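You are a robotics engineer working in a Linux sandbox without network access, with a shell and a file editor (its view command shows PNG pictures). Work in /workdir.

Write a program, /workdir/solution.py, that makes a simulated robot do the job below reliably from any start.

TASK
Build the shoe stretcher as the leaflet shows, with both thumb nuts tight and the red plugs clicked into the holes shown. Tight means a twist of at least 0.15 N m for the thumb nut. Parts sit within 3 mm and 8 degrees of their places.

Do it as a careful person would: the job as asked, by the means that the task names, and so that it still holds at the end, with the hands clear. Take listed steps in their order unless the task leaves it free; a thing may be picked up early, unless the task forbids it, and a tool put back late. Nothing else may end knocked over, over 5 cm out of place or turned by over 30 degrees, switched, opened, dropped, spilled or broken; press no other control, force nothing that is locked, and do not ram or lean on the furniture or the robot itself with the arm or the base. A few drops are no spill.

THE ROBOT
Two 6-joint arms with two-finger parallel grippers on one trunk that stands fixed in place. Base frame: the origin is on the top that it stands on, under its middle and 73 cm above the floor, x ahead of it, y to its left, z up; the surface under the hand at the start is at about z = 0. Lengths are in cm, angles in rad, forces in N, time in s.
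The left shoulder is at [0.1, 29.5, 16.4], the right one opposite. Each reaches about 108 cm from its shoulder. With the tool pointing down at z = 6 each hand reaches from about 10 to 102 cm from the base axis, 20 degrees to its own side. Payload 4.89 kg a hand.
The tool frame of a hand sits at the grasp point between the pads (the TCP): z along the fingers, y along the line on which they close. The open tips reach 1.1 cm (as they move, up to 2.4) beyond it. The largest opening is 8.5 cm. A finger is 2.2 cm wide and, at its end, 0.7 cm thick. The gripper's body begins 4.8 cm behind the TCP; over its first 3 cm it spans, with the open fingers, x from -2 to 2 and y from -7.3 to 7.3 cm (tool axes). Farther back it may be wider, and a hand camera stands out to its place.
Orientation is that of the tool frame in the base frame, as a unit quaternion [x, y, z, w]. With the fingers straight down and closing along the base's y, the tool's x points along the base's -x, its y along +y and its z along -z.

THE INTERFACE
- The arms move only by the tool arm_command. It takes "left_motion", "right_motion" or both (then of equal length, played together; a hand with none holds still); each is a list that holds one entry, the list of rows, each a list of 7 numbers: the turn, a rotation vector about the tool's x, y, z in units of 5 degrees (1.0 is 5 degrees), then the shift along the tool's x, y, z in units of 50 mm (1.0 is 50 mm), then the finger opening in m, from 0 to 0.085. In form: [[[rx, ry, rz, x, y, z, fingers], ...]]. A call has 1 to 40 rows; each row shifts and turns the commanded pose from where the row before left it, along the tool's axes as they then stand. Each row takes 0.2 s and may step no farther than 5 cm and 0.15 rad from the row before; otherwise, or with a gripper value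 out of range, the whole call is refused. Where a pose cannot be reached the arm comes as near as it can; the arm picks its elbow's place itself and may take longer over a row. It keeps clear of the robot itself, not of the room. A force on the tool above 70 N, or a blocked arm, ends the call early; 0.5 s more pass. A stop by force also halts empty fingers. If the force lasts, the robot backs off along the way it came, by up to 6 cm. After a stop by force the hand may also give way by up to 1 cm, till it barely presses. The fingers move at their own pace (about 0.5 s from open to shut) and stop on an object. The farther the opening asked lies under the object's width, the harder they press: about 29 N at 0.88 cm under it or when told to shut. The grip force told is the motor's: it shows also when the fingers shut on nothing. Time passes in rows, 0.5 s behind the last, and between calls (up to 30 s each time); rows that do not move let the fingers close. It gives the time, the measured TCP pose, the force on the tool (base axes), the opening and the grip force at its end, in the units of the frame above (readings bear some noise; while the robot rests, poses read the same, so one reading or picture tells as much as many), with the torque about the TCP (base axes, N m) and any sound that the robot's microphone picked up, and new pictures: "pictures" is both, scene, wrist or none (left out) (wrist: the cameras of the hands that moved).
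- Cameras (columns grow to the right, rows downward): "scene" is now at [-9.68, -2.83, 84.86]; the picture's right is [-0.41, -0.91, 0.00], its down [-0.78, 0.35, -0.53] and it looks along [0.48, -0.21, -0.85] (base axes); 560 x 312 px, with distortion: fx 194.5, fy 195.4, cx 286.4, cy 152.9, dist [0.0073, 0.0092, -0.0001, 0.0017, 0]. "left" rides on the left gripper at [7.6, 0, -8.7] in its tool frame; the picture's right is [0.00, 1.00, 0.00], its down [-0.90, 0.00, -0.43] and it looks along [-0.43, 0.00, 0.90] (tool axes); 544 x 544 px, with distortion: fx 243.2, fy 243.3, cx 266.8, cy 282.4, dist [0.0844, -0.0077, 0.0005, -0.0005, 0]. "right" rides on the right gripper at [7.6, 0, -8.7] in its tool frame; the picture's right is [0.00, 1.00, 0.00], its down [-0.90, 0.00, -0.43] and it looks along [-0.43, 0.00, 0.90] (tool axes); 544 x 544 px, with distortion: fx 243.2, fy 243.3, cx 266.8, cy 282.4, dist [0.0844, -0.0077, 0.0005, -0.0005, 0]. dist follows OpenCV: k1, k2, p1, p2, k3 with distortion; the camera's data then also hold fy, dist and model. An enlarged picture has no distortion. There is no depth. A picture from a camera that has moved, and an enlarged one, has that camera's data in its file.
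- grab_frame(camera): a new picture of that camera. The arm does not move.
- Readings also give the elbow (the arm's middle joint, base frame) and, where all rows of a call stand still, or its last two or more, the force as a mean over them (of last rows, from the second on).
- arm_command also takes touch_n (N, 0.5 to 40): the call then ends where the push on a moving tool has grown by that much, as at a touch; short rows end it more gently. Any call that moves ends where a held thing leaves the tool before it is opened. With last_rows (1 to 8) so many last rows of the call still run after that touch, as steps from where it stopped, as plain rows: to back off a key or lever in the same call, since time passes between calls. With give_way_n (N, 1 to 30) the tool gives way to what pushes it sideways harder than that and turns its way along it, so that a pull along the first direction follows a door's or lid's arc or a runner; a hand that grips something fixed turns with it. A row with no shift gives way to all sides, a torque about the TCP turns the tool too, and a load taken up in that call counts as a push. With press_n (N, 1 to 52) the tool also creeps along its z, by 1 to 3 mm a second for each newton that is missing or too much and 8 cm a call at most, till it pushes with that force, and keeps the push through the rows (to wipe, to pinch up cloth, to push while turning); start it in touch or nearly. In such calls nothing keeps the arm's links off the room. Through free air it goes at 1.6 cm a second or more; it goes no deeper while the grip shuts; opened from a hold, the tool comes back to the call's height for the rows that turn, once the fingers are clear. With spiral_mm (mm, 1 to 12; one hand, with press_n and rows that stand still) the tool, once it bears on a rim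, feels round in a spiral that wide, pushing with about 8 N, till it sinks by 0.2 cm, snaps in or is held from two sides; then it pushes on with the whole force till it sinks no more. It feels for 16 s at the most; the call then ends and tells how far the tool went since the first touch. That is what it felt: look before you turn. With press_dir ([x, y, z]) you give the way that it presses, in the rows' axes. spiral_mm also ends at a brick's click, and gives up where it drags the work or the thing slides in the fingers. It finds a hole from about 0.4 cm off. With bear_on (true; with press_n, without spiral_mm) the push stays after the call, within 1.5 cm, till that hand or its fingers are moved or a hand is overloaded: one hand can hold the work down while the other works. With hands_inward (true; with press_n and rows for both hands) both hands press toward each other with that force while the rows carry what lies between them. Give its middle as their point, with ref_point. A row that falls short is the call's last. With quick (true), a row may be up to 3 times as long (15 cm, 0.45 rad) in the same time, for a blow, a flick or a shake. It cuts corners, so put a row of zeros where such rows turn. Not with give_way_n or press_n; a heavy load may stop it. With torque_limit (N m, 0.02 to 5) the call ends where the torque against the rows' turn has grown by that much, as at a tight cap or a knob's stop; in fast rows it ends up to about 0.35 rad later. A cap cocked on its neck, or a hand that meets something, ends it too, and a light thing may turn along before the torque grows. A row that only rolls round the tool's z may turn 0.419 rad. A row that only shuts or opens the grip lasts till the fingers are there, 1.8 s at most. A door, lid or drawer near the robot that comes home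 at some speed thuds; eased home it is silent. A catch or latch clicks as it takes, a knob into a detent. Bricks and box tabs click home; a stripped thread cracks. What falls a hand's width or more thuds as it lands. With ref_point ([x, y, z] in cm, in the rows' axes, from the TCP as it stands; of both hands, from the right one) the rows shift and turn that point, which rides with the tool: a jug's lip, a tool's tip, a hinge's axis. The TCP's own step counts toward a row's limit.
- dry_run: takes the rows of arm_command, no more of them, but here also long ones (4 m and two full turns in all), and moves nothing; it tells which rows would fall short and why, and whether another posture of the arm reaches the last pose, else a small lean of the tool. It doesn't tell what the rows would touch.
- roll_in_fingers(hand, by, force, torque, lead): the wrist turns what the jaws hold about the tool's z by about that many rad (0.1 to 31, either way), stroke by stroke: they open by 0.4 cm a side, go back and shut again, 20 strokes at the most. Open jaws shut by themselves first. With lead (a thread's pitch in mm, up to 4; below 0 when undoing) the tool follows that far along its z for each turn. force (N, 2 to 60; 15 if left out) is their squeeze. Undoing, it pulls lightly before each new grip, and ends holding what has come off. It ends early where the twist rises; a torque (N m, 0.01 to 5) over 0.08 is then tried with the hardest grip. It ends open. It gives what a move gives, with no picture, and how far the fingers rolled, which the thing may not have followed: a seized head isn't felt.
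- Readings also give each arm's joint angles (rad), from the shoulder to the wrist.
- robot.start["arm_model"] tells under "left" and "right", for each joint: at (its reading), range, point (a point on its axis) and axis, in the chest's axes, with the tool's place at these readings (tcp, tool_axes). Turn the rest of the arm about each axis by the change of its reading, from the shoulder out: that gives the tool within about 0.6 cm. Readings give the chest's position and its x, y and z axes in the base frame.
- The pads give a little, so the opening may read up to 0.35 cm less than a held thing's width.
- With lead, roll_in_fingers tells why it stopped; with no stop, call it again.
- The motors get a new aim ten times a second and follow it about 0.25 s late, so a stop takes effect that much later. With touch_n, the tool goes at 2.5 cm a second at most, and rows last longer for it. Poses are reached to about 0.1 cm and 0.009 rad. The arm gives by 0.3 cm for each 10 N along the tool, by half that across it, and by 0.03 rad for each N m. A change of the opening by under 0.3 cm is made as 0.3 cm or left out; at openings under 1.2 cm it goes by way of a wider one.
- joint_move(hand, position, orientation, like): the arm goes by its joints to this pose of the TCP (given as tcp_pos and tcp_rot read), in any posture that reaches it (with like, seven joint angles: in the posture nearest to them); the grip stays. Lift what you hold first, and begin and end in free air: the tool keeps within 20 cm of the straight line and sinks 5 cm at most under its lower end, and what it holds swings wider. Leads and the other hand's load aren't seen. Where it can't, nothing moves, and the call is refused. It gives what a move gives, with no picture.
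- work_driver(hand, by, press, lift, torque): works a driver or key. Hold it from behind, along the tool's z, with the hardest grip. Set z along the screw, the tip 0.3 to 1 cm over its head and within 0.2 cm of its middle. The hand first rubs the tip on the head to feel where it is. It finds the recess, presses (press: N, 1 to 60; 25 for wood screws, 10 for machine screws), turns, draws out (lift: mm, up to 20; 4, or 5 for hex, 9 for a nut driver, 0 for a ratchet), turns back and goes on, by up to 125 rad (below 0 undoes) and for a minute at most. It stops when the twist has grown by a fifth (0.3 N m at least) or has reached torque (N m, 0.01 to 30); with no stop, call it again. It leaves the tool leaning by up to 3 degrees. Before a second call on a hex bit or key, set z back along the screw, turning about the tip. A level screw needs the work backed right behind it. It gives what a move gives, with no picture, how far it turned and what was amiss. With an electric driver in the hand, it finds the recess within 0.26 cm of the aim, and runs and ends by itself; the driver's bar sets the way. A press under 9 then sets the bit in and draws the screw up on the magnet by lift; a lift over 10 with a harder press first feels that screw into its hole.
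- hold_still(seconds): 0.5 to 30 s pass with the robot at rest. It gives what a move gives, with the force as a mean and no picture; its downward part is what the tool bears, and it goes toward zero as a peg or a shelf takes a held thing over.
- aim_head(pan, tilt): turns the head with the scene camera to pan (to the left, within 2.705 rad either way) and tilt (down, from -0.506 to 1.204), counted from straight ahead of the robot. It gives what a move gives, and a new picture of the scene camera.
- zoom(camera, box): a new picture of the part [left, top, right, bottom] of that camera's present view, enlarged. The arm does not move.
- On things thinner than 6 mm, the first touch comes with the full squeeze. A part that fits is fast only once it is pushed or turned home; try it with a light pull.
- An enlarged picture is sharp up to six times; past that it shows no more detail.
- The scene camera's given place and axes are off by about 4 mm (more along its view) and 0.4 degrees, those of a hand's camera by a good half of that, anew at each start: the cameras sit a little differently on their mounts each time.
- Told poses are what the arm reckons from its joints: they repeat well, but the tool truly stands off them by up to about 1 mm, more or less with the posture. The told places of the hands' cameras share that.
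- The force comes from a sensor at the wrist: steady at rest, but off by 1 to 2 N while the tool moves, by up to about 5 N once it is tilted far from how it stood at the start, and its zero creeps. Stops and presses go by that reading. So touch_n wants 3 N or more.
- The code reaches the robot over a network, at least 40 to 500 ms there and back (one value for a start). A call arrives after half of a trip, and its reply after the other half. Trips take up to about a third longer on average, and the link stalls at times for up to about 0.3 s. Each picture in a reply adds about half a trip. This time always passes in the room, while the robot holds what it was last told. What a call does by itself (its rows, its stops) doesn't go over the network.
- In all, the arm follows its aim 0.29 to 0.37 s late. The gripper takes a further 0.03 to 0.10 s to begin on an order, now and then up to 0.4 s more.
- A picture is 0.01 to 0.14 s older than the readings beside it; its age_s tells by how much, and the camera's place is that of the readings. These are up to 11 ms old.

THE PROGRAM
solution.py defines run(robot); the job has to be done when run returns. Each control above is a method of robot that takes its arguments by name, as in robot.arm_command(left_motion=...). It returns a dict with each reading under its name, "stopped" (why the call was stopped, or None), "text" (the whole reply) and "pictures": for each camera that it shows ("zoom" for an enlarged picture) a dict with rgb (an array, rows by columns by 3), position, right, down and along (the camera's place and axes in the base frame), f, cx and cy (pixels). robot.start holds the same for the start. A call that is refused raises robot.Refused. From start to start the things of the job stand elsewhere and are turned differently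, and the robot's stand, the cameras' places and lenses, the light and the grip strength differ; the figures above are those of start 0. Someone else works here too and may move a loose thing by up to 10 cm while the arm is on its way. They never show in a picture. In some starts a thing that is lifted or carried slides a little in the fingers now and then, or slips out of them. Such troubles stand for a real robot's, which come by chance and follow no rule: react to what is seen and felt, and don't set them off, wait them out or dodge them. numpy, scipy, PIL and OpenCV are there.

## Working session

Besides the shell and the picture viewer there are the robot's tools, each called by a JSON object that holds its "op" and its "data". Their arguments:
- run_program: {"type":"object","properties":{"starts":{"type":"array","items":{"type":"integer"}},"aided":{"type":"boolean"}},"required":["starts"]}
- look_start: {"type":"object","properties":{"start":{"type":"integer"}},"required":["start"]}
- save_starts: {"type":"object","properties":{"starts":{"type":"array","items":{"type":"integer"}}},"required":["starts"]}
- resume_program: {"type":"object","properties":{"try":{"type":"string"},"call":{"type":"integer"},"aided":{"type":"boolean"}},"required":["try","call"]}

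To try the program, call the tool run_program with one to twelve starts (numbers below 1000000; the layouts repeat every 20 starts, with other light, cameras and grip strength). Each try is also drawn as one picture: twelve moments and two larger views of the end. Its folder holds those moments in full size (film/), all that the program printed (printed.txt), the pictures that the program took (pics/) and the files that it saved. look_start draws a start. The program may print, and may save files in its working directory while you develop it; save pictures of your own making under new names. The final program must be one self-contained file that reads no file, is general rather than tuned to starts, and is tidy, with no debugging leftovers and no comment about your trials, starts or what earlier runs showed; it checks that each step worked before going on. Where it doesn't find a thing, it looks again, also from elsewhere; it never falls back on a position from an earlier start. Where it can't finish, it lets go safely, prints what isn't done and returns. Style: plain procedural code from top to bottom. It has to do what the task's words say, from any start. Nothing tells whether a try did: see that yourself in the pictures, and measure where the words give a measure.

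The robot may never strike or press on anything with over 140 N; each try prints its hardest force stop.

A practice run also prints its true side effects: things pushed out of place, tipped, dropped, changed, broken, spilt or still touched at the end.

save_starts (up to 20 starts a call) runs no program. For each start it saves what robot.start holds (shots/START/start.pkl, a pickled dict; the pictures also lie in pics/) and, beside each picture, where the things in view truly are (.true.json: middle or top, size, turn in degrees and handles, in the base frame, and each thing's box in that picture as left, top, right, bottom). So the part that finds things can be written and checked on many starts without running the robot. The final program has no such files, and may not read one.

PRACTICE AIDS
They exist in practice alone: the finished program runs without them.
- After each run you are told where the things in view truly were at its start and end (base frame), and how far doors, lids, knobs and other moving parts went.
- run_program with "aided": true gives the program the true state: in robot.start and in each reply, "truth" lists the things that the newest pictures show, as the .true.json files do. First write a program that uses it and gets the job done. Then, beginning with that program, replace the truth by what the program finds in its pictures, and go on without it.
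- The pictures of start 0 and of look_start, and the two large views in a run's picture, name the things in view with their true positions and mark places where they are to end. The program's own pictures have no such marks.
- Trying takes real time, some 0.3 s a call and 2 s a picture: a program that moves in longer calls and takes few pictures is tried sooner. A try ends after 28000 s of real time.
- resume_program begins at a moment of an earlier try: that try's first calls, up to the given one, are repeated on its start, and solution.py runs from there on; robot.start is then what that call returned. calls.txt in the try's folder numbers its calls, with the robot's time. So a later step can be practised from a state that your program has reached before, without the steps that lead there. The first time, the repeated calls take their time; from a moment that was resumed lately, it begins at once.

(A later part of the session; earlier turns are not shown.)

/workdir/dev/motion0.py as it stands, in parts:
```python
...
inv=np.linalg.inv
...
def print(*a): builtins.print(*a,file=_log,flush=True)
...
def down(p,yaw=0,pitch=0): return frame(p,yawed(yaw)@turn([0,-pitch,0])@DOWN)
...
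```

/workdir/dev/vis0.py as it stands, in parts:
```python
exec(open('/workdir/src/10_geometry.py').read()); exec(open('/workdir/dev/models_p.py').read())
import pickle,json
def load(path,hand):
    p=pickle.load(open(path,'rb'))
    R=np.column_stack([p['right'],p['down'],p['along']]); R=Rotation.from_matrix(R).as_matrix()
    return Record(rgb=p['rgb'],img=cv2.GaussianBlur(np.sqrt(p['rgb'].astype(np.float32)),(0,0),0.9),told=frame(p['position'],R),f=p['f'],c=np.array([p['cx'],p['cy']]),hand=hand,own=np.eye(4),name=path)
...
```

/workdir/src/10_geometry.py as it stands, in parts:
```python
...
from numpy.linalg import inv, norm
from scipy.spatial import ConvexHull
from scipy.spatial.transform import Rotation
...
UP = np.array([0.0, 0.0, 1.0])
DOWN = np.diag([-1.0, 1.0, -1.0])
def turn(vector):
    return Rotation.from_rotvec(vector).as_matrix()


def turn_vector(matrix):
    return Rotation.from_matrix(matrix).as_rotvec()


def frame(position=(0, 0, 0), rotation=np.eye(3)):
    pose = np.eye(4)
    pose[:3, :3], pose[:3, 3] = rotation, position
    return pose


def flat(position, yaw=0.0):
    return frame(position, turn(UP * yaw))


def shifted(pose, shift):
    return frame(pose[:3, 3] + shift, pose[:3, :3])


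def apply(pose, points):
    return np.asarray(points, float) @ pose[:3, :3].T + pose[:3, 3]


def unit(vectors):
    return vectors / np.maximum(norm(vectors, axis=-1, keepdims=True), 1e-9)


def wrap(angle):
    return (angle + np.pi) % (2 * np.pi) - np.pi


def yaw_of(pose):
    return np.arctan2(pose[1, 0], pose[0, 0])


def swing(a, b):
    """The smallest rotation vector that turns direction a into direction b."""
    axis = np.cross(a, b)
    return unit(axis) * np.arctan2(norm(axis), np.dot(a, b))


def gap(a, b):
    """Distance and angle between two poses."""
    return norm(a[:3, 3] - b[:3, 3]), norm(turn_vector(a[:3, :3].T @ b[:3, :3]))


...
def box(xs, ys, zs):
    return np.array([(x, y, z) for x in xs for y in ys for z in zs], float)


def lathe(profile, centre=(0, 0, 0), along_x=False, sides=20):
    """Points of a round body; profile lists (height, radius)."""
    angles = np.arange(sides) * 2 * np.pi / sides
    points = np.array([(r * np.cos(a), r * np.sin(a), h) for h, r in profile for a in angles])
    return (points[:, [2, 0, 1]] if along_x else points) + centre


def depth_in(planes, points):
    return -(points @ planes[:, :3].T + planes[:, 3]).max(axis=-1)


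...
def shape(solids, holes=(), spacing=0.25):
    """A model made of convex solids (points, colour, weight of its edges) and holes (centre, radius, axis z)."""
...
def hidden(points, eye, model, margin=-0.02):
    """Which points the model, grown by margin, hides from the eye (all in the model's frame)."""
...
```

View /workdir/tmp/a.png

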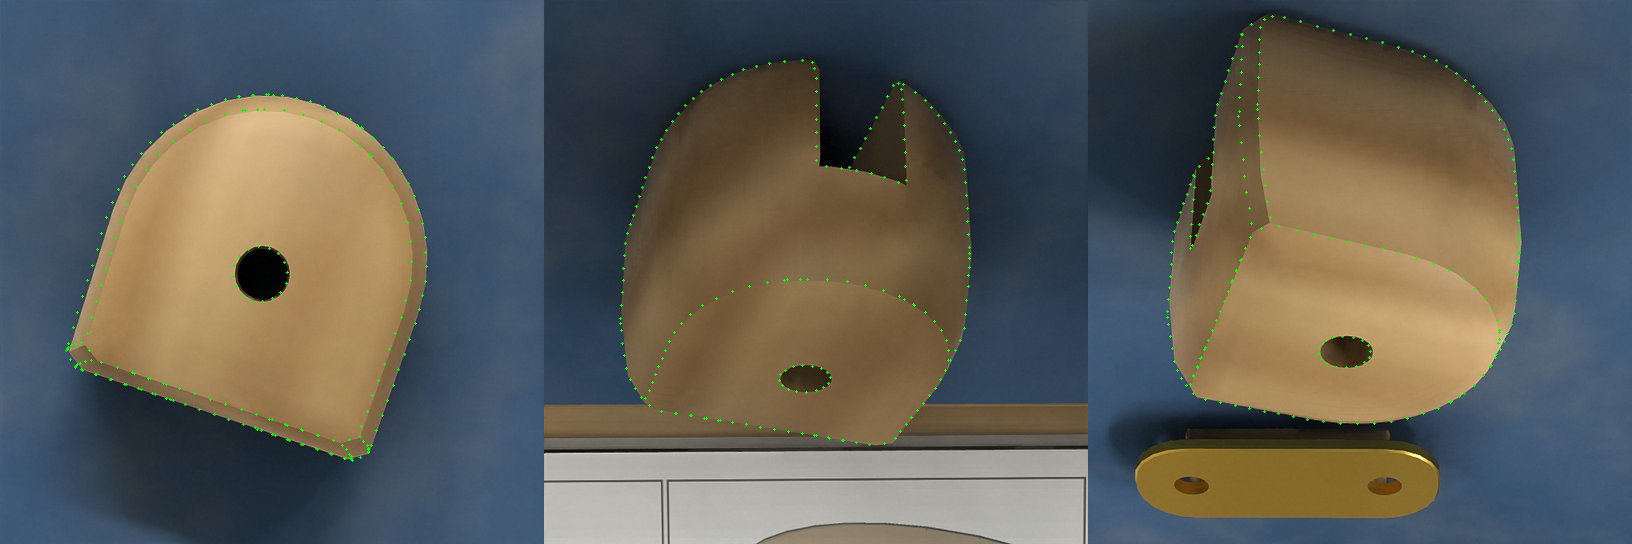

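```bash
cd /workdir; python - <<'E'
s=open('src/10_geometry.py').read()
s=s.replace('''def depth_in(planes, points):''','''def cut(points, normal, level):
    """Points of that part of a convex body which lies beyond a plane."""
    points = points[ConvexHull(points).vertices]
    height = points @ normal - level
    kept, lost = height >= 0, height < 0
    share = height[kept, None] / (height[kept, None] - height[lost])
    crossings = points[kept, None] + (points[lost] - points[kept, None]) * share[..., None]
    return np.vstack([points[kept], crossings.reshape(-1, 3)])


def depth_in(planes, points):''')
open('src/10_geometry.py','w').write(s)
E
cat > src/20_models.py <<'E'

# ---------------------------------------------------------------- the parts (cm)

BOARD, WOOD, BRASS, STEEL, RED, BLACK = range(6)
BOARD_TOP = 1.0
STUD_Y, STUD_TOP = 2.1, 5.9
HEEL_PIN_X, HEEL_PIN_TOP = -9.2, 4.4
KNOB = np.array([-16.3, 0, 1.56])
SEAT = 0.3
HUMP, TOE_TOP, PLATE_THICK = 4.2, 2.6, 0.3
PLUG_HOLES = [(5.8, 0.5), (8.4, 0.0), (10.9, -0.6)]
PLUG_PIN = 0.9


def spindle_model():
    """Origin between the studs at foot level, x toward the toe."""
    solids = []
    for side in (1, -1):
        solids += [(lathe([(SEAT, 0.29), (5.75, 0.3), (STUD_TOP, 0.2)], (0, side * STUD_Y, 0)), STEEL, 1),
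                   (lathe([(SEAT, 0.3), (0.82, 0.3), (1.07, 0.15)], (7, side * 2, 0)), STEEL, 1)]
    return shape(solids + [
        (lathe([(2.5, 0.35), (4.2, 0.35), (HEEL_PIN_TOP, 0.23)], (HEEL_PIN_X, 0, 0)), STEEL, 1),
        (box((-1.36, 1.36), (-3.09, 3.09), (0, SEAT)), STEEL, 1),
        (box((6.13, 7.89), (-2.8, 2.8), (0, SEAT)), STEEL, 1),
        (box((-7.62, 6.13), (-0.45, 0.45), (0, SEAT)), STEEL, 1),
        (box((-10.79, -7.62), (-0.59, 0.59), (0, 2.5)), STEEL, 1),
        (box((6.23, 9.17), (-0.39, 0.39), (0.49, 2.27)), BRASS, 1),
        (lathe([(-14.48, 0.36), (6.23, 0.36)], (0, 0, KNOB[2]), True), STEEL, 0.3),
        (lathe([(-18.25, 0.94), (-17.56, 1.55), (-15.06, 1.4), (-14.48, 0.5)], (0, 0, KNOB[2]), True), BLACK, 0.5)])


def half_model(side):
    """Origin at the foot of the stud hole, x toward the toe; side is 1 for the left half, -1 for the right."""
    def loft(sections):
        points = []
        for x, outer, top in sections:
            wide, tall = min(1, (outer + 1.6) / 2), min(1, top / TOE_TOP)
            points += [(x, side * y, z) for y, z in [
                (-1.6, 0), (-1.6, top - 0.1), (-1.5, top), (outer - 0.55 * wide, top),
                (outer - 0.17 * wide, top - 0.42 * tall), (outer, top - 1.21 * tall), (outer, 0.89 * tall),
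                (outer - 0.23 * wide, 0)]]
        return np.array(points), WOOD, 0.5

    rear = loft([(-2, 1.47, 4), (-1.6, 1.52, HUMP), (2.03, 2.03, HUMP), (4.43, 2.3, TOE_TOP)])
    toe = loft([(4.43, 2.3, TOE_TOP), (6.78, 2.32, TOE_TOP), (9.11, 1.99, TOE_TOP), (11.31, 1.21, TOE_TOP),
                (12.65, 0.32, 2.31), (13.49, -0.69, 1.54)])
    return shape([rear, toe], [((0, 0, HUMP), 0.35, 1)] + [((x, side * y, TOE_TOP), 0.29, 1) for x, y in PLUG_HOLES])


def heel_model():
    """Origin at the foot of the hole, x toward the flat face."""
    points = list(lathe([(4.1, 0.42)], sides=8))
    for z, r, front in [(0, 2.4, 2.1), (0.42, 2.6, 2.39), (2.22, 2.6, 2.39), (3.32, 2.46, 2.22), (3.9, 2.19, 2.02)]:
        points += [(-0.2 - r * np.sin(a), r * np.cos(a), z) for a in np.linspace(0, np.pi, 13)]
        points += [(x, side * y, z) for x, y in [(front - 0.2, r), (front, r - 0.2)] for side in (1, -1)]
    pieces = [cut(np.array(points), normal, level) for normal, level in [(UP, 2.2), ([0, 1, 0], 0.7), ([0, -1, 0], 0.7)]]
    return shape([(piece, WOOD, 0.5) for piece in pieces], [((0, 0, 4.1), 0.4, 1)])


def plate_model():
    ends = np.vstack([lathe([(0, 1.4), (PLATE_THICK, 1.4)], (0, side * 1.94, 0)) for side in (1, -1)])
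    return shape([(ends, BRASS, 1)], [((0, side * STUD_Y, PLATE_THICK), 0.37, 1) for side in (1, -1)])


def nut_model():
    return shape([(lathe([(0.44, 1.16), (1.4, 1.16)], sides=36), STEEL, 1), (lathe([(0, 0.65), (0.44, 0.65)]), STEEL, 1)],
                 [((0, 0, 1.4), 0.33, 1)])


def plug_model():
    """Origin under the head."""
    return shape([(lathe([(0, 0.85), (0.73, 0.85), (1.12, 0.66), (1.34, 0.31)], sides=28), RED, 1),
                  (lathe([(-PLUG_PIN, 0.25), (0, 0.25)]), RED, 0.2)])


MODELS = {"spindle": spindle_model(), "left half": half_model(1), "right half": half_model(-1), "heel": heel_model(),
          "plate": plate_model(), "nut": nut_model(), "plug": plug_model()}


def tip_reach(opening):
    """How far the fingertips stand beyond the TCP."""
    return np.interp(opening, [0, 2, 3.5, 5, 6.5, 8.5], [2.41, 2.44, 2.32, 2.14, 1.82, 1.12])


def finger_solids(opening):
    """Pads, links and palm of a gripper, in the tool frame."""
    tip, inner = tip_reach(opening), opening / 2
    solids = [box((-3.8, 3.8), (-4.5, 4.5), (-16, -7.5)), box((-2, 2), (-4.5, 4.5), (-7.5, -4.8))]
    for mirror in ([1, 1, 1], [1, -1, 1]):
        solids.append(box((-1.1, 1.1), (inner, inner + 0.72), (tip - 3.9, tip)) * mirror)
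        solids.append(np.vstack([box((-1.1, 1.1), (inner + 0.3, inner + 0.8), [tip - 2]),
                                 box((-1.4, 1.4), (inner + 0.2, inner + 2.8), [tip - 4.4]),
                                 box((-2, 2), (inner / 2, 4.6 + inner / 2), [-6])]) * mirror)
    return solids
E
cat > tmp/t5.py <<'E'
exec(open('/workdir/src/10_geometry.py').read()); exec(open('/workdir/src/20_models.py').read())
import pickle,glob
print(sorted(glob.glob('runs/00[2-6]*/*.pkl')))
E
time python tmp/t5.py; ls runs/003_start8 runs/003_start8/pics runs/002_start1/pics runs/006_start8/pics; cat runs/003_start8/calls.txt | head -30
```

```text
['runs/003_start8/w0.pkl', 'runs/003_start8/z0.pkl', 'runs/003_start8/z1.pkl', 'runs/003_start8/z2.pkl', 'runs/003_start8/z3.pkl', 'runs/003_start8/z4.pkl', 'runs/004_start8/L00.pkl', 'runs/004_start8/L000.pkl', 'runs/004_start8/L001.pkl', 'runs/004_start8/L01.pkl', 'runs/004_start8/L010.pkl', 'runs/004_start8/L011.pkl', 'runs/004_start8/L10.pkl', 'runs/004_start8/L100.pkl', 'runs/004_start8/L101.pkl', 'runs/004_start8/L11.pkl', 'runs/004_start8/L110.pkl', 'runs/004_start8/L111.pkl', 'runs/004_start8/S00.pkl', 'runs/004_start8/S00z.pkl', 'runs/004_start8/S01.pkl', 'runs/004_start8/S01z.pkl', 'runs/004_start8/S02.pkl', 'runs/004_start8/S02z.pkl', 'runs/004_start8/S10.pkl', 'runs/004_start8/S10z.pkl', 'runs/004_start8/S11.pkl', 'runs/004_start8/S11z.pkl', 'runs/004_start8/S12.pkl', 'runs/004_start8/S12z.pkl', 'runs/004_start8/S20.pkl', 'runs/004_start8/S20z.pkl', 'runs/004_start8/S21.pkl', 'runs/004_start8/S21z.pkl', 'runs/004_start8/S22.pkl', 'runs/004_start8/S22z.pkl', 'runs/005_start8/B0.pkl', 'runs/005_start8/B0z.pkl', 'runs/005_start8/B1.pkl', 'runs/005_start8/B1z.pkl', 'runs/005_start8/B2.pkl', 'runs/005_start8/B2z.pkl', 'runs/005_start8/H0.pkl',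 'runs/005_start8/H0z.pkl', 'runs/005_start8/H1.pkl', 'runs/005_start8/H1z.pkl', 'runs/005_start8/H2.pkl', 'runs/005_start8/H2z.pkl', 'runs/005_start8/N0.pkl', 'runs/005_start8/N0z.pkl', 'runs/005_start8/N1.pkl', 'runs/005_start8/N1z.pkl', 'runs/005_start8/P0.pkl', 'runs/005_start8/P0z.pkl', 'runs/005_start8/P1.pkl', 'runs/005_start8/P1z.pkl', 'runs/005_start8/R0.pkl', 'runs/005_start8/R0z.pkl', 'runs/005_start8/R1.pkl', 'runs/005_start8/R1z.pkl', 'runs/005_start8/R2.pkl', 'runs/005_start8/R2z.pkl', 'runs/005_start8/R3.pkl', 'runs/005_start8/R3z.pkl', 'runs/005_start8/T0.pkl', 'runs/005_start8/T0z.pkl', 'runs/005_start8/T1.pkl', 'runs/005_start8/T1z.pkl', 'runs/005_start8/T2.pkl', 'runs/005_start8/T2z.pkl', 'runs/005_start8/T3.pkl', 'runs/005_start8/T3z.pkl', 'runs/006_start8/fing0.pkl', 'runs/006_start8/fing20.pkl', 'runs/006_start8/fing35.pkl', 'runs/006_start8/fing50.pkl', 'runs/006_start8/fing85.pkl', 'runs/006_start8/scene.pkl', 'runs/006_start8/scenez.pkl']
runs/002_start1/pics:
000_left.json
000_left.png
000_right.json
000_right.png
000_scene.json
000_scene.png

runs/003_start8:
calls.txt
film
film.png
pics
printed.txt
solution.py
w0.pkl
w0.png
z0.pkl
z0.png
z1.pkl
z1.png
z2.pkl
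z2.png
z3.pkl
z3.png
z4.pkl
z4.png

runs/003_start8/pics:
000_left.json
000_left.png
000_right.json
000_right.png
000_scene.json
000_scene.png
001_zoom.json
001_zoom.png
006_right.json
006_right.png
008_zoom.json
008_zoom.png
009_zoom.json
009_zoom.png
010_zoom.json
010_zoom.png
011_zoom.json
011_zoom.png
012_zoom.json
012_zoom.png

runs/006_start8/pics:
000_left.json
000_left.png
000_right.json
000_right.png
000_scene.json
000_scene.png
056_right.json
056_right.png
066_right.json
066_right.png
075_right.json
075_right.png
085_right.json
085_right.png
094_right.json
094_right.png
097_scene.json
097_scene.png
098_zoom.json
098_zoom.png
1 0.1 s zoom
2 2.4 s arm_command
3 2.5 s dry_run
4 2.5 s dry_run
5 4.2 s arm_command
6 5.9 s arm_command
7 6.0 s zoom
8 6.1 s zoom
9 6.2 s zoom
10 6.3 s zoom
11 6.5 s zoom
real	0m0.468s
user	0m0.659s
sys	0m0.008s
```

```bash
cd /workdir; cat > tmp/t5.py <<'E'
exec(open('/workdir/src/10_geometry.py').read()); exec(open('/workdir/src/20_models.py').read())
import pickle,glob
ims=[]
for w in (0,20,35,50,85):
    p=pickle.load(open(f'runs/006_start8/fing{w}.pkl','rb')); print(p.keys())
    im=np.clip(p['rgb'][:,:,::-1].astype(float)**0.6*10,0,255).astype(np.uint8).copy()
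    R=np.array([[0,1,0],[-.9,0,-.43],[-.43,0,.9]]).T; M=frame([7.6,0,-8.7],R)
    for s in finger_solids(w/10):
        c=apply(inv(M),s); 
        if c[:,2].max()<1: continue
        c=cut(c,UP,1.0); xy=c[:,:2]/c[:,2:]; r2=np.minimum((xy**2).sum(1,keepdims=True),2)
        d=p.get('dist',[0,0]); uv=xy*(1+d[0]*r2+d[1]*r2**2)*p['f']+[p['cx'],p['cy']]
        cv2.polylines(im,[cv2.convexHull(uv.astype(np.int32))],True,(0,255,0),1)
    ims.append(im)
ims.append(ims[0]*0)
cv2.imwrite('tmp/a.png',np.vstack([np.hstack(ims[:3]),np.hstack(ims[3:])]))
E
python tmp/t5.py
```

```text
dict_keys(['position', 'right', 'down', 'along', 'f', 'cx', 'cy', 'fy', 'dist', 'model', 'age_s', 'rgb'])
dict_keys(['position', 'right', 'down', 'along', 'f', 'cx', 'cy', 'fy', 'dist', 'model', 'age_s', 'rgb'])
dict_keys(['position', 'right', 'down', 'along', 'f', 'cx', 'cy', 'fy', 'dist', 'model', 'age_s', 'rgb'])
dict_keys(['position', 'right', 'down', 'along', 'f', 'cx', 'cy', 'fy', 'dist', 'model', 'age_s', 'rgb'])
dict_keys(['position', 'right', 'down', 'along', 'f', 'cx', 'cy', 'fy', 'dist', 'model', 'age_s', 'rgb'])
```

View /workdir/tmp/a.png

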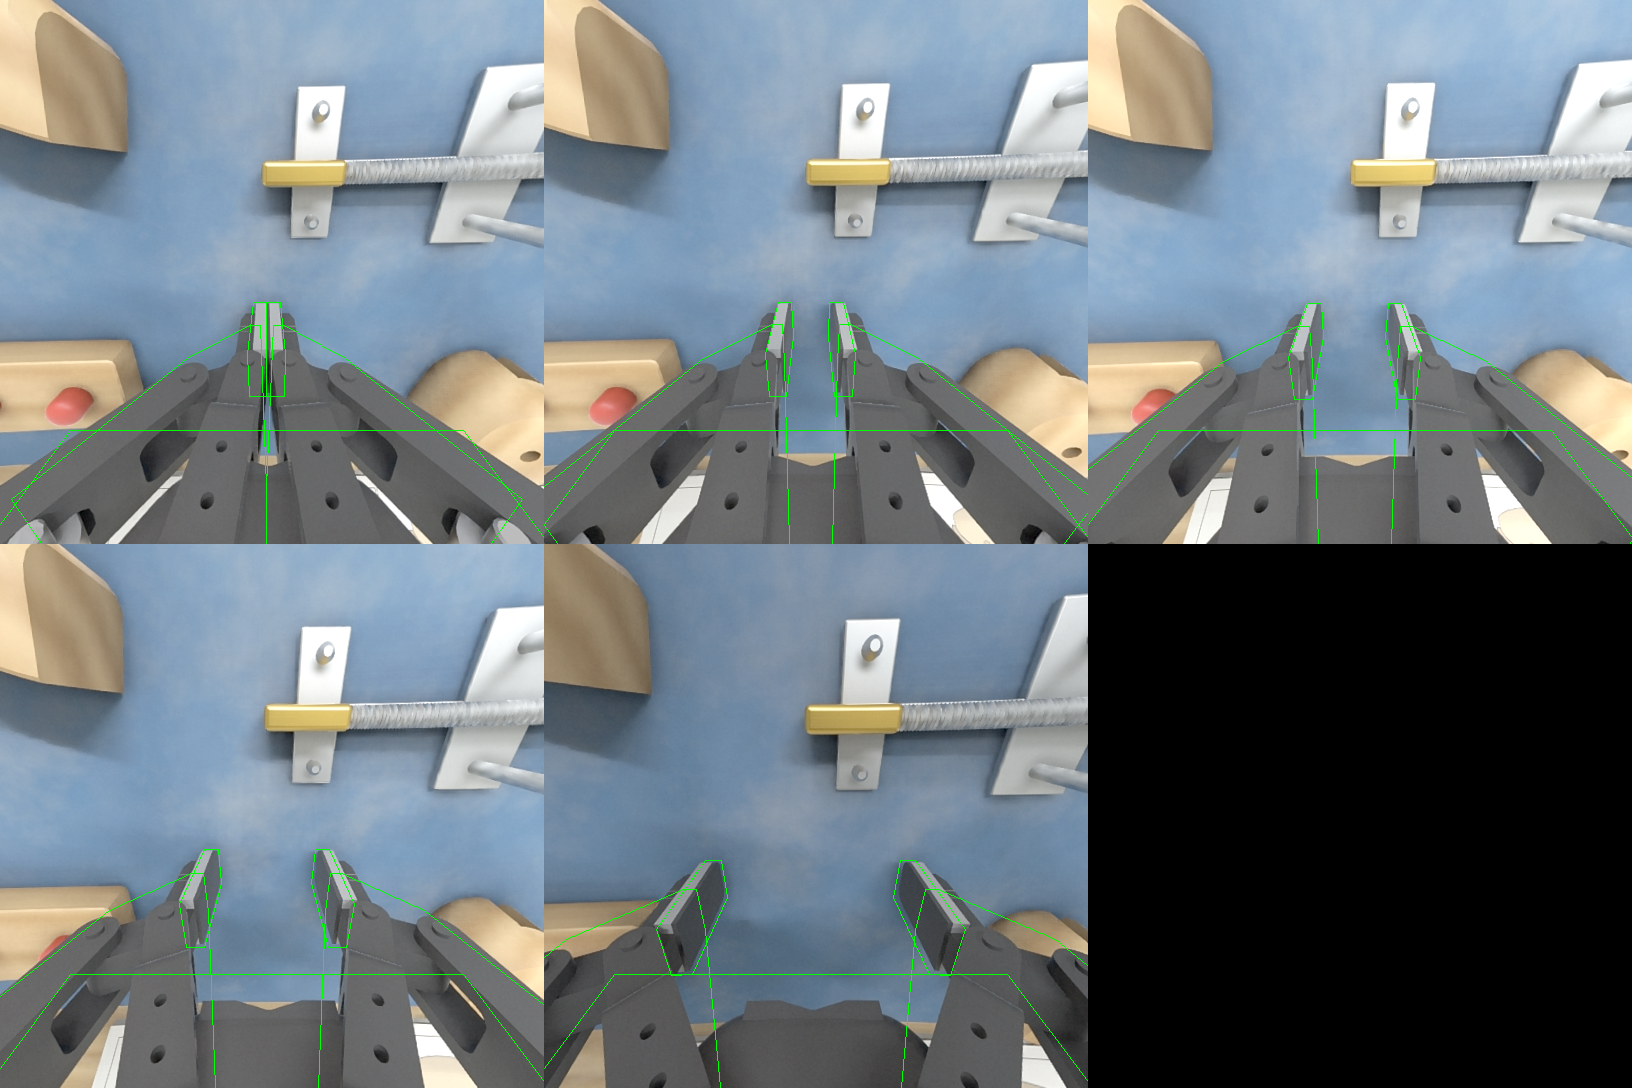

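```bash
cd /workdir; python - <<'E'
s=open('src/20_models.py').read()
i=s.index('def finger_solids')
s=s[:i]+'''def gripper_model(opening):
    """Palm, pads and links of a gripper, in the tool frame."""
    tip, inner = tip_reach(opening), opening / 2
    solids = [box((-3.8, 3.8), (-4.5, 4.5), (-16, -7.5)), box((-1.6, 1.6), (-4.5, 4.5), (-7.5, -5.2))]
    for mirror in ([1, 1, 1], [1, -1, 1]):
        solids.append(box((-1.1, 1.1), (inner, inner + 0.72), (tip - 3.8, tip)) * mirror)
        solids.append(np.vstack([box((-0.9, 0.9), (inner + 0.3, inner + 1.3), [tip - 0.8]),
                                 box((-1.4, 1.4), (inner + 0.3, inner + 2.8), [tip - 4.4]),
                                 box((-2, 2), (0.3 + inner / 2, 4.8 + inner / 2), [-5.5])]) * mirror)
    return Record(planes=[np.unique(ConvexHull(points).equations.round(5), axis=0) for points in solids])
'''
open('src/20_models.py','w').write(s)
s=open('src/10_geometry.py').read()
s=s.replace("from scipy.spatial import ConvexHull","from scipy.optimize import least_squares\nfrom scipy.spatial import ConvexHull")
s=s.replace('''def shifted(pose, shift):''','''def nudge(vector):
    """The pose that a six-vector (shift, rotation vector) stands for."""
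    return frame(vector[:3], turn(vector[3:]))


def six(pose):
    return np.r_[pose[:3, 3], turn_vector(pose[:3, :3])]


def shifted(pose, shift):''')
open('src/10_geometry.py','w').write(s)
E
cat > src/30_motion.py <<'E'

# ---------------------------------------------------------------- moving

HANDS = ("left", "right")
SIDE = {"left": 1, "right": -1}
TRAVEL_HEIGHT = 17.0
job = Record()


class Trouble(Exception):
    """A step did not go as planned."""


def other(hand):
    return HANDS[hand == "left"]


def tool(hand):
    return frame(job.reading[hand + "_tcp_pos"], Rotation.from_quat(job.reading[hand + "_tcp_rot"]).as_matrix())


def width(hand):
    return job.reading[hand + "_grip_width"]


def pointing_down(position, yaw=0.0, pitch=0.0):
    """A tool pose; at yaw 0 the camera is on the robot's side, and pitch swings the fingers away from it."""
    return frame(position, turn(UP * yaw) @ turn([0, -pitch, 0]) @ DOWN)


def easy_yaw(hand, position):
    """The tool yaw at which the wrist stands in the middle of its range."""
    offset = np.asarray(position)[:2] - job.arm_base[hand]
    return np.arctan2(offset[1], offset[0]) + SIDE[hand] * np.arcsin(min(1, 13.4 / norm(offset)))


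def lean_and_yaw(hand, pose):
    """A tool pose's lean from the vertical, and its yaw counted from the easy one."""
    lean = swing(UP, -pose[:3, 2])
    return lean, wrap(yaw_of(turn(-lean) @ pose[:3, :3] @ DOWN) - easy_yaw(hand, pose[:3, 3]))


def path(hand, goals, step, twist=0.135):
    """Tool poses in even steps through the goals, turning the way that the wrist allows."""
    poses = [tool(hand)]
    for goal in goals:
        start = poses[-1]
        (lean, yaw), (end_lean, end_yaw) = lean_and_yaw(hand, start), lean_and_yaw(hand, goal)
        yaw += easy_yaw(hand, start[:3, 3])
        end_yaw += easy_yaw(hand, goal[:3, 3])
        if gap(start, goal)[0] < 15 and gap(start, goal)[1] < 0.2:
            end_yaw = yaw + wrap(end_yaw - yaw)
        count = int(max(gap(start, goal)[0] / step, np.hypot(norm(end_lean - lean), end_yaw - yaw) / twist)) + 1
        poses += [frame(start[:3, 3] + (goal[:3, 3] - start[:3, 3]) * share,
                        turn(lean + (end_lean - lean) * share) @ turn(UP * (yaw + (end_yaw - yaw) * share)) @ DOWN)
                  for share in np.arange(1, count + 1) / count]
    return poses


def rows_along(hand, poses):
    steps = [six(inv(a) @ b) for a, b in zip(poses, poses[1:])]
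    return [[*map(float, step[3:] / np.radians(5)), *map(float, step[:3] / 5), float(job.opening[hand]) / 100]
            for step in steps]


def command(hand, rows, **options):
    """Plays rows on one arm; returns why it was stopped, if it was."""
    for first in range(0, len(rows), 40):
        job.reading = job.robot.arm_command(**{hand + "_motion": [rows[first:first + 40]]}, **options)
        if job.reading["stopped"]:
            break
    return job.reading["stopped"]


def still_rows(hand, count):
    return rows_along(hand, [np.eye(4)] * (count + 1))


def move(hand, *goals, step=4.0, **options):
    return command(hand, rows_along(hand, path(hand, goals, step)) + still_rows(hand, 2), **options)


def settle(hand, goal, step=4.0, within=0.05):
    """Moves to a pose in free air and corrects what the arm is off by."""
    for _ in range(4):
        if move(hand, goal, step=step):
            raise Trouble(f"the {hand} arm was stopped: {job.reading['stopped']}")
        distance, angle = gap(tool(hand), goal)
        if distance < within and angle < within / 8:
            return
    if distance > 0.3 + within or angle > 0.05:
        raise Trouble(f"the {hand} arm falls short")


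def set_fingers(hand, opening):
    job.opening[hand] = float(np.clip(opening, 0, 8.5))
    command(hand, still_rows(hand, 1))


def at_height(pose, height):
    return shifted(pose, UP * (height - pose[2, 3]))


def route(start, goal):
    """Way points up, across and down."""
    if norm(start[:2, 3] - goal[:2, 3]) < 1.5 and gap(start, goal)[1] < 0.2:
        return [goal]
    return [at_height(start, max(TRAVEL_HEIGHT, start[2, 3])), at_height(goal, max(TRAVEL_HEIGHT, goal[2, 3])), goal]


def travel(hand, goal):
    if move(hand, *route(tool(hand), goal)):
        raise Trouble(f"the {hand} arm was stopped: {job.reading['stopped']}")
    if gap(tool(hand), goal)[0] > 0.4:
        settle(hand, goal, within=0.4)


def rest_pose(hand):
    return pointing_down([38, SIDE[hand] * 52, 28])


def park(hand):
    if gap(tool(hand), rest_pose(hand))[0] > 3:
        travel(hand, rest_pose(hand))


def can_reach(hand, *poses):
    if any(abs(lean_and_yaw(hand, pose)[1]) > 2.9 for pose in poses):
        return False
    goals, start = [], tool(hand)
    for pose in poses:
        goals += route(start, pose)
        start = pose
    rows = rows_along(hand, path(hand, goals, 60, 1.0))
    return "fall short" not in job.robot.dry_run(**{hand + "_motion": [rows]})["text"]
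E
cat > src/40_fitting.py <<'E'

# ---------------------------------------------------------------- fitting models to pictures

def told_camera(picture):
    axes = np.column_stack([picture["right"], picture["down"], picture["along"]])
    return frame(picture["position"], Rotation.from_matrix(axes).as_matrix())


def camera(view):
    return view.told @ job.camera_error[view.hand]


def project(view, points):
    seen = apply(inv(camera(view)), points)
    return seen[..., :2] / np.maximum(seen[..., 2:], 0.1) * view.f + view.centre


def sample(image, pixels):
    grid = np.asarray(pixels, np.float32).reshape(len(pixels), -1, 2)
    values = cv2.remap(image, grid[..., 0], grid[..., 1], cv2.INTER_LINEAR, borderMode=cv2.BORDER_REPLICATE)
    return values.reshape(np.shape(pixels)[:-1] + image.shape[2:])


def photograph(hand, points=None):
    """An enlarged picture from a hand's camera that takes in the points, or all that it sees."""
    lens = job.robot.start["pictures"][hand]
    size = np.array(lens["rgb"].shape[1::-1])
    middle, half = size / 2, size.min() / 2
    if points is not None:
        seen = apply(inv(tool(hand) @ job.mount[hand]), points)
        rays = seen[:, :2] / np.maximum(seen[:, 2:], 1)
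        stretch = 1 + lens["dist"][0] * np.minimum((rays ** 2).sum(1, keepdims=True), 2)
        pixels = np.clip(rays * stretch * lens["f"] + [lens["cx"], lens["cy"]], 0, size)
        half = np.clip(np.ptp(pixels, axis=0).max() / 2, 46, half)
        middle = np.clip((pixels.min(0) + pixels.max(0)) / 2, half, size - half)
    picture = job.robot.zoom(camera=hand, box=[int(v) for v in (*(middle - half), *(middle + half))])["pictures"]["zoom"]
    return make_view(hand, picture, width(hand))


def make_view(hand, picture, opening):
    told = told_camera(picture)
    return Record(hand=hand, told=told, tool=told @ inv(job.mount[hand]), gripper=gripper_model(opening),
                  f=picture["f"], centre=np.array([picture["cx"], picture["cy"]]), rgb=picture["rgb"],
                  soft=cv2.GaussianBlur(np.sqrt(picture["rgb"].astype(np.float32)), (0, 0), 0.9))


def around(points, margin):
    points = np.reshape(points, (-1, 1, 3))
    return (points + np.vstack([np.eye(3), -np.eye(3)]) * margin).reshape(-1, 3)


def facing(hand, target, distance, yaw=0.0, slant=0.0, pitch=0.0):
    """The tool pose at which the camera sees the target from that far, along a line slanted from the vertical."""
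    pose = pointing_down([0, 0, 0], yaw, pitch)
    sight = turn(UP * yaw) @ [np.sin(slant), 0, -np.cos(slant)]
    return shifted(pose, target - distance * sight - apply(pose, job.mount[hand][:3, 3]))


def in_sight(view, points, blockers=()):
    """Which points lie in the picture and are hidden neither by the gripper nor by the blockers (model, pose)."""
    pixels, eye = project(view, points), camera(view)[:3, 3]
    clear = ((pixels > 6) & (pixels < np.array(view.rgb.shape[1::-1]) - 7)).all(1)
    for model, pose in [(view.gripper, view.tool), *blockers]:
        back = inv(pose)
        clear[clear] = ~hidden(apply(back, points[clear]), apply(back, eye), model, 0.08)
    return clear


def visible_edges(view, model, pose, blockers):
    eye = apply(inv(pose), camera(view)[:3, 3])
    first, second = ((eye - model.point) * model.n1).sum(1), ((eye - model.point) * model.n2).sum(1)
    chosen = np.flatnonzero((first * second < 0) | (model.sharp & (first > 0) & (second > 0)))
    chosen = chosen[~hidden(model.point[chosen], eye, model)]
    return chosen[in_sight(view, apply(pose, model.point[chosen]), blockers)]


def measure_edges(view, model, pose, chosen, reach):
    """Looks across each chosen model edge for the picture's edge; gives offsets in cm and their directions."""
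    eye = camera(view)
    points = apply(pose, model.point[chosen])
    pixels = project(view, points)
    scale = view.f / ((points - eye[:3, 3]) @ eye[:3, 2])
    along = project(view, points + 0.01 * model.tangent[chosen] @ pose[:3, :3].T) - pixels
    weight = model.weight[chosen] * norm(along, axis=1) / scale / 0.01
    along = unit(along)
    across = along[:, ::-1] * [1, -1]
    span = int(np.clip(reach * np.median(scale), 3, 40))
    steps = np.arange(-span - 1, span + 2)
    profile = sum(sample(view.soft, (pixels + along * k)[:, None] + across[:, None] * steps[:, None])
                  for k in (-1.5, 0, 1.5)) / 3
    slope = norm(profile[:, 2:] - profile[:, :-2], axis=2)
    before, here, after, steps = slope[:, :-2], slope[:, 1:-1], slope[:, 2:], steps[2:-2]
    peaks = (here >= before) & (here >= after)
    best = np.arange(len(chosen)), (np.sqrt(here) * peaks * np.exp(-(steps / span) ** 2)).argmax(1)
    before, here, after = before[best], here[best], after[best]
    offset = steps[best[1]] + np.clip((before - after) / np.minimum(2 * (before + after) - 4 * here, -1e-6), -0.5, 0.5)
    direction = across @ eye[:3, :2].T - (across * (pixels - view.centre)).sum(1, keepdims=True) / view.f * eye[:3, 2]
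    return Record(points=points, offset=offset / scale, direction=direction, weight=weight, pixel=1 / scale,
                  trust=np.clip(here - 0.3, 0, 1) * peaks[best])


def fit(model, pose, views, spread, blockers=(), reaches=(0.5, 0.35, 0.25, 0.15, 0.1), expected=None, pivot=None):
    """Moves a pose until the model's edges lie on those of the pictures.

    spread tells how far it is likely to be from the expected pose, along and about the pivot's axes.
    Returns the pose and the share of its visible edges that were found in place.
    """
    expected = pose if expected is None else expected
    pivot = flat(apply(expected, model.middle)) if pivot is None else pivot
    back, firmness = inv(pivot), np.diag(np.array(spread, float) ** -2)
    share = 0.0
    for reach in reaches:
        chosen = [(view, visible_edges(view, model, pose, blockers)) for view in views]
        found = [measure_edges(view, model, pose, edges, reach) for view, edges in chosen if len(edges) > 5]
        if not found:
            return pose, 0.0
        points, offset, direction, weight, pixel, trust = (
            np.concatenate([getattr(edges, key) for edges in found])
            for key in ("points", "offset", "direction", "weight", "pixel", "trust"))
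        direction = direction @ pivot[:3, :3]
        slopes = np.hstack([direction, np.cross(apply(back, points), direction)])
        pull = firmness @ six(back @ expected @ inv(pose) @ pivot)
        change = np.zeros(6)
        for _ in range(5):
            vote = weight * trust / (0.06 * (1 + ((offset - slopes @ change) / (0.35 * reach + 0.2 * pixel)) ** 2)) ** 2
            change = np.linalg.solve(slopes.T @ (slopes * vote[:, None]) + firmness, slopes.T @ (vote * offset) + pull)
        pose = pivot @ nudge(change) @ back @ pose
        match = np.exp(-((offset - slopes @ change) / (0.05 + 0.5 * pixel)) ** 2)
        share = (weight * trust * match).sum() / max(weight.sum(), 10)
    return pose, share


def calibrate(hand, model, sightings):
    """Finds how the camera really sits on the hand from (view, pose) sightings of one thing at rest."""
    start = sightings[0][1]

    def misfit(unknowns):
        error, true = nudge(unknowns[:6]), start @ nudge(unknowns[6:])
        terms = [unknowns[:6] / [0.3, 0.3, 0.3, 0.004, 0.004, 0.004], [(true[2, 3] - BOARD_TOP) / 0.08]]
        for view, pose in sightings:
            pose = view.told @ error @ inv(camera(view)) @ pose
            off = apply(pose, [0, 0, 3]) - apply(true, [0, 0, 3])
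            sight = unit(pose[:3, 3] - view.told[:3, 3])
            terms += [(off - 0.5 * sight * (off @ sight)) / 0.04, six(inv(true) @ pose)[3:] / 0.005]
        return np.concatenate(terms)

    result = least_squares(misfit, np.zeros(12), loss="soft_l1", f_scale=2)
    job.camera_error[hand] = nudge(result.x[:6])
    return start @ nudge(result.x[6:]), np.abs(result.fun).max()
E
cat > dev/debug.py <<'E'

# ================================================================ development hooks
import builtins, pickle, time
_log=open('log.txt','w')
def log(*a): builtins.print(*a,file=_log,flush=True)
np.set_printoptions(precision=2,suppress=True,linewidth=200)
def ps(p): return f"{p[:3,3].round(2)} yaw {np.degrees(yaw_of(p)):.1f} lean {np.degrees(swing(UP,p[:3,2]*np.sign(p[2,2])))[:2].round(1)}"
def ds(p): v=six(p); return f"{v[:3].round(2)} {np.degrees(v[3:]).round(1)}"
DBG=Record(n=0,calls=0,truth={},pics=0,save=True)
class Spy:
    def __init__(s,r): s.r=r; s.start=r.start; s.Refused=r.Refused; s.note(r.start)
    def note(s,o):
        if o.get('truth'): DBG.last_truth=o['truth']
    def __getattr__(s,name):
        def f(**k):
            DBG.calls+=1; o=getattr(s.r,name)(**k); s.note(o)
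            if name=='zoom': return o
            if name=='dry_run':
                if 'short' in o['text']: log(f'   #{DBG.calls} dry',o['text'][:150].replace('\n',' '))
                return o
            hs=[h for h in HANDS if h+'_motion' in k or k.get('hand')==h]
            opt={a:b for a,b in k.items() if 'motion' not in a}
            for h in hs:
                q=frame(o[h+'_tcp_pos'],Rotation.from_quat(o[h+'_tcp_rot']).as_matrix())
                log(f"   #{DBG.calls} t{o['t']:.0f} {h[0].upper()} {name if name!='arm_command' else len(k[h+'_motion'][0])} {opt or ''} {q[:3,3]} y{np.degrees(yaw_of(q[:3,:3]@DOWN)):.1f} F{o.get(h+'_mean force') or o[h+'_force']} T{o[h+'_wrist_torque']} w{o[h+'_grip_width']} g{o[h+'_grasp_force']}",o['stopped'] or '')
            extra=[l for l in o['text'].split('\n') if not any(l.startswith(p) for p in ('t:','left_','right_','chest','head','truth'))]
            if extra: log('      >',' | '.join(extra)[:500])
            return o
        return f
_make_view=make_view
def make_view(hand,picture,opening):
    v=_make_view(hand,picture,opening); DBG.pics+=1; v.id=DBG.pics
    v.raw=dict(picture,hand=hand,opening=opening,mount=job.mount[hand],error=job.camera_error[hand].copy(),truth=getattr(DBG,'last_truth',None))
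    if DBG.save:
        r=dict(v.raw); r['rgb']=None; r['png']=cv2.imencode('.png',v.rgb[:,:,::-1])[1]; pickle.dump(r,open(f'v{v.id:03d}.pkl','wb'))
    return v
def overlay(v,m,pose,blockers=(),text=''):
    im=v.rgb[:,:,::-1].copy()
    for u in project(v,apply(pose,m.point[visible_edges(v,m,pose,blockers)])): cv2.circle(im,(int(round(u[0])),int(round(u[1]))),1,(0,255,0),-1)
    cv2.putText(im,text,(4,16),0,0.5,(0,255,255)); return im
_fit=fit
def fit(model,pose,views,spread,blockers=(),**k):
    p,q=_fit(model,pose,views,spread,blockers,**k)
    if getattr(DBG,'quiet',0): return p,q
    name=[n for n,m in MODELS.items() if m is model][0]; DBG.n+=1
    log(f'  fit{DBG.n:03d} v{[v.id for v in views]} {name} q {q:.2f} {ps(p)} | moved {ds(inv(pose)@p)}')
    if DBG.save: cv2.imwrite(f'f{DBG.n:03d}.jpg',np.hstack([overlay(v,model,p,blockers,f'{DBG.n} {name} {q:.2f}') for v in views[:2]]))
    return p,q
TRUTH={'stretcher spindle':('spindle',[-4.5,0,2.95]),'left wooden toe half':('left half',[5.7,.35,2.1]),'right wooden toe half':('right half',[5.7,-.35,2.1]),'wooden heel block':('heel',[-.2,0,2.05]),'brass hinge plate':('plate',[0,0,.15]),'thumb nut':('nut',[0,0,.7]),'red bunion plug':('plug',[0,0,.2])}
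def true_poses(truth):
    out=[]
    for t in truth:
        if t['name'] in TRUTH:
            n,o=TRUTH[t['name']]; out.append((n,flat(t['centre'],np.radians(t['yaw']))@frame(-np.array(o)),t))
    return out
E
grep -n "plug" runs/007_start0/log.txt | head -3; python - <<'E'
import pickle
p=pickle.load(open('/workdir/runs/007_start0/sw_right.pkl','rb'))
print({k:v for k,v in p.items() if k not in('rgb','truth')})
for t in p['truth']: print(t)
s=pickle.load(open('/workdir/shots/0/start.pkl','rb')); print(s['arm_model']['left']['point'][0], s['arm_model']['left']['range'])
E
```

```text
{'position': array([ 37.31, -27.09,  40.54]), 'right': array([6.0e-04, 1.0e+00, 2.4e-03]), 'down': array([ 9.893e-01, -9.000e-04,  1.457e-01]), 'along': array([ 0.1457,  0.0023, -0.9893]), 'f': 263.0, 'cx': 267.0, 'cy': 281.4, 'age_s': 0.021, 'hand': 'right', 'tool': array([[-9.55610515e-01, -1.38154823e-03, -2.94629656e-01,
         4.19400000e+01],
       [-2.57315858e-03,  9.99990003e-01,  3.65680423e-03,
        -2.70000000e+01],
       [ 2.94621659e-01,  4.25260940e-03, -9.55604517e-01,
         2.99100000e+01],
       [ 0.00000000e+00,  0.00000000e+00,  0.00000000e+00,
         1.00000000e+00]]), 'opening': 8.53}
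{'name': 'stretcher spindle', 'centre': [26.6, -12.7, 4.0], 'size': [27.4, 6.2, 5.9], 'yaw': -176.0, 'tilt': 0, 'foot_top_z': [1.0, 6.9]}
{'name': 'left wooden toe half', 'centre': [29.8, 15.9, 3.1], 'size': [15.6, 3.9, 4.2], 'yaw': -86.0, 'tilt': 0, 'foot_top_z': [1.0, 5.2]}
{'name': 'right wooden toe half', 'centre': [20.2, -22.7, 3.1], 'size': [15.6, 3.9, 4.2], 'yaw': 169.0, 'tilt': 0, 'foot_top_z': [1.0, 5.2]}
{'name': 'brass hinge plate', 'centre': [42.5, -3.0, 1.9], 'size': [2.8, 6.6, 0.3], 'yaw': -90.0, 'tilt': 0, 'foot_top_z': [1.7, 2.0]}
{'name': 'wooden heel block', 'centre': [45.3, -14.3, 3.1], 'size': [5.2, 5.2, 4.1], 'yaw': 77.0, 'tilt': 0, 'foot_top_z': [1.0, 5.1]}
{'name': 'thumb nut', 'centre': [35.0, 0.1, 1.7], 'size': [2.3, 2.3, 1.4], 'yaw': -29.0, 'tilt': 0, 'foot_top_z': [1.0, 2.4]}
{'name': 'thumb nut', 'centre': [37.4, 18.6, 1.7], 'size': [2.3, 2.3, 1.4], 'yaw': 167.0, 'tilt': 0, 'foot_top_z': [1.0, 2.4]}
{'name': 'red bunion plug', 'centre': [40.5, -34.4, 3.0], 'size': [1.7, 1.7, 2.2], 'yaw': -90.0, 'tilt': 0, 'foot_top_z': [1.9, 4.1]}
{'name': 'red bunion plug', 'centre': [40.5, -39.0, 3.0], 'size': [1.7, 1.7, 2.2], 'yaw': -90.0, 'tilt': 0, 'foot_top_z': [1.9, 4.1]}
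{'name': 'red bunion plug', 'centre': [40.5, -43.6, 3.0], 'size': [1.7, 1.7, 2.2], 'yaw': -90.0, 'tilt': 0, 'foot_top_z': [1.9, 4.1]}
{'name': 'stretcher leaflet', 'centre': [60.9, -19.4, 13.3], 'size': [42.0, 19.3, 26.5], 'yaw': -91.0, 'tilt': 0, 'foot_top_z': [0.0, 26.5]}
{'name': 'drilled plug block', 'centre': [40.5, -39.0, 1.9], 'size': [14.0, 5.0, 1.8], 'yaw': -90.0, 'tilt': 0, 'foot_top_z': [1.0, 2.8]}
{'name': 'blue work board', 'centre': [34.5, -13.0, 0.9], 'size': [76.0, 30.0, 1.7], 'yaw': -90.0, 'tilt': 0, 'foot_top_z': [0.0, 1.7]}
[6.0, 42.0, 0.0] [[-2.96706, 2.96706], [-1.65806, 1.95477], [0.0, 0.0], [0.03491, 2.86234], [-1.15192, 4.76475], [-2.96706, 2.96706], [-3.05433, 3.05433]]grep: runs/007_start0/log.txt: No such file or directory
```

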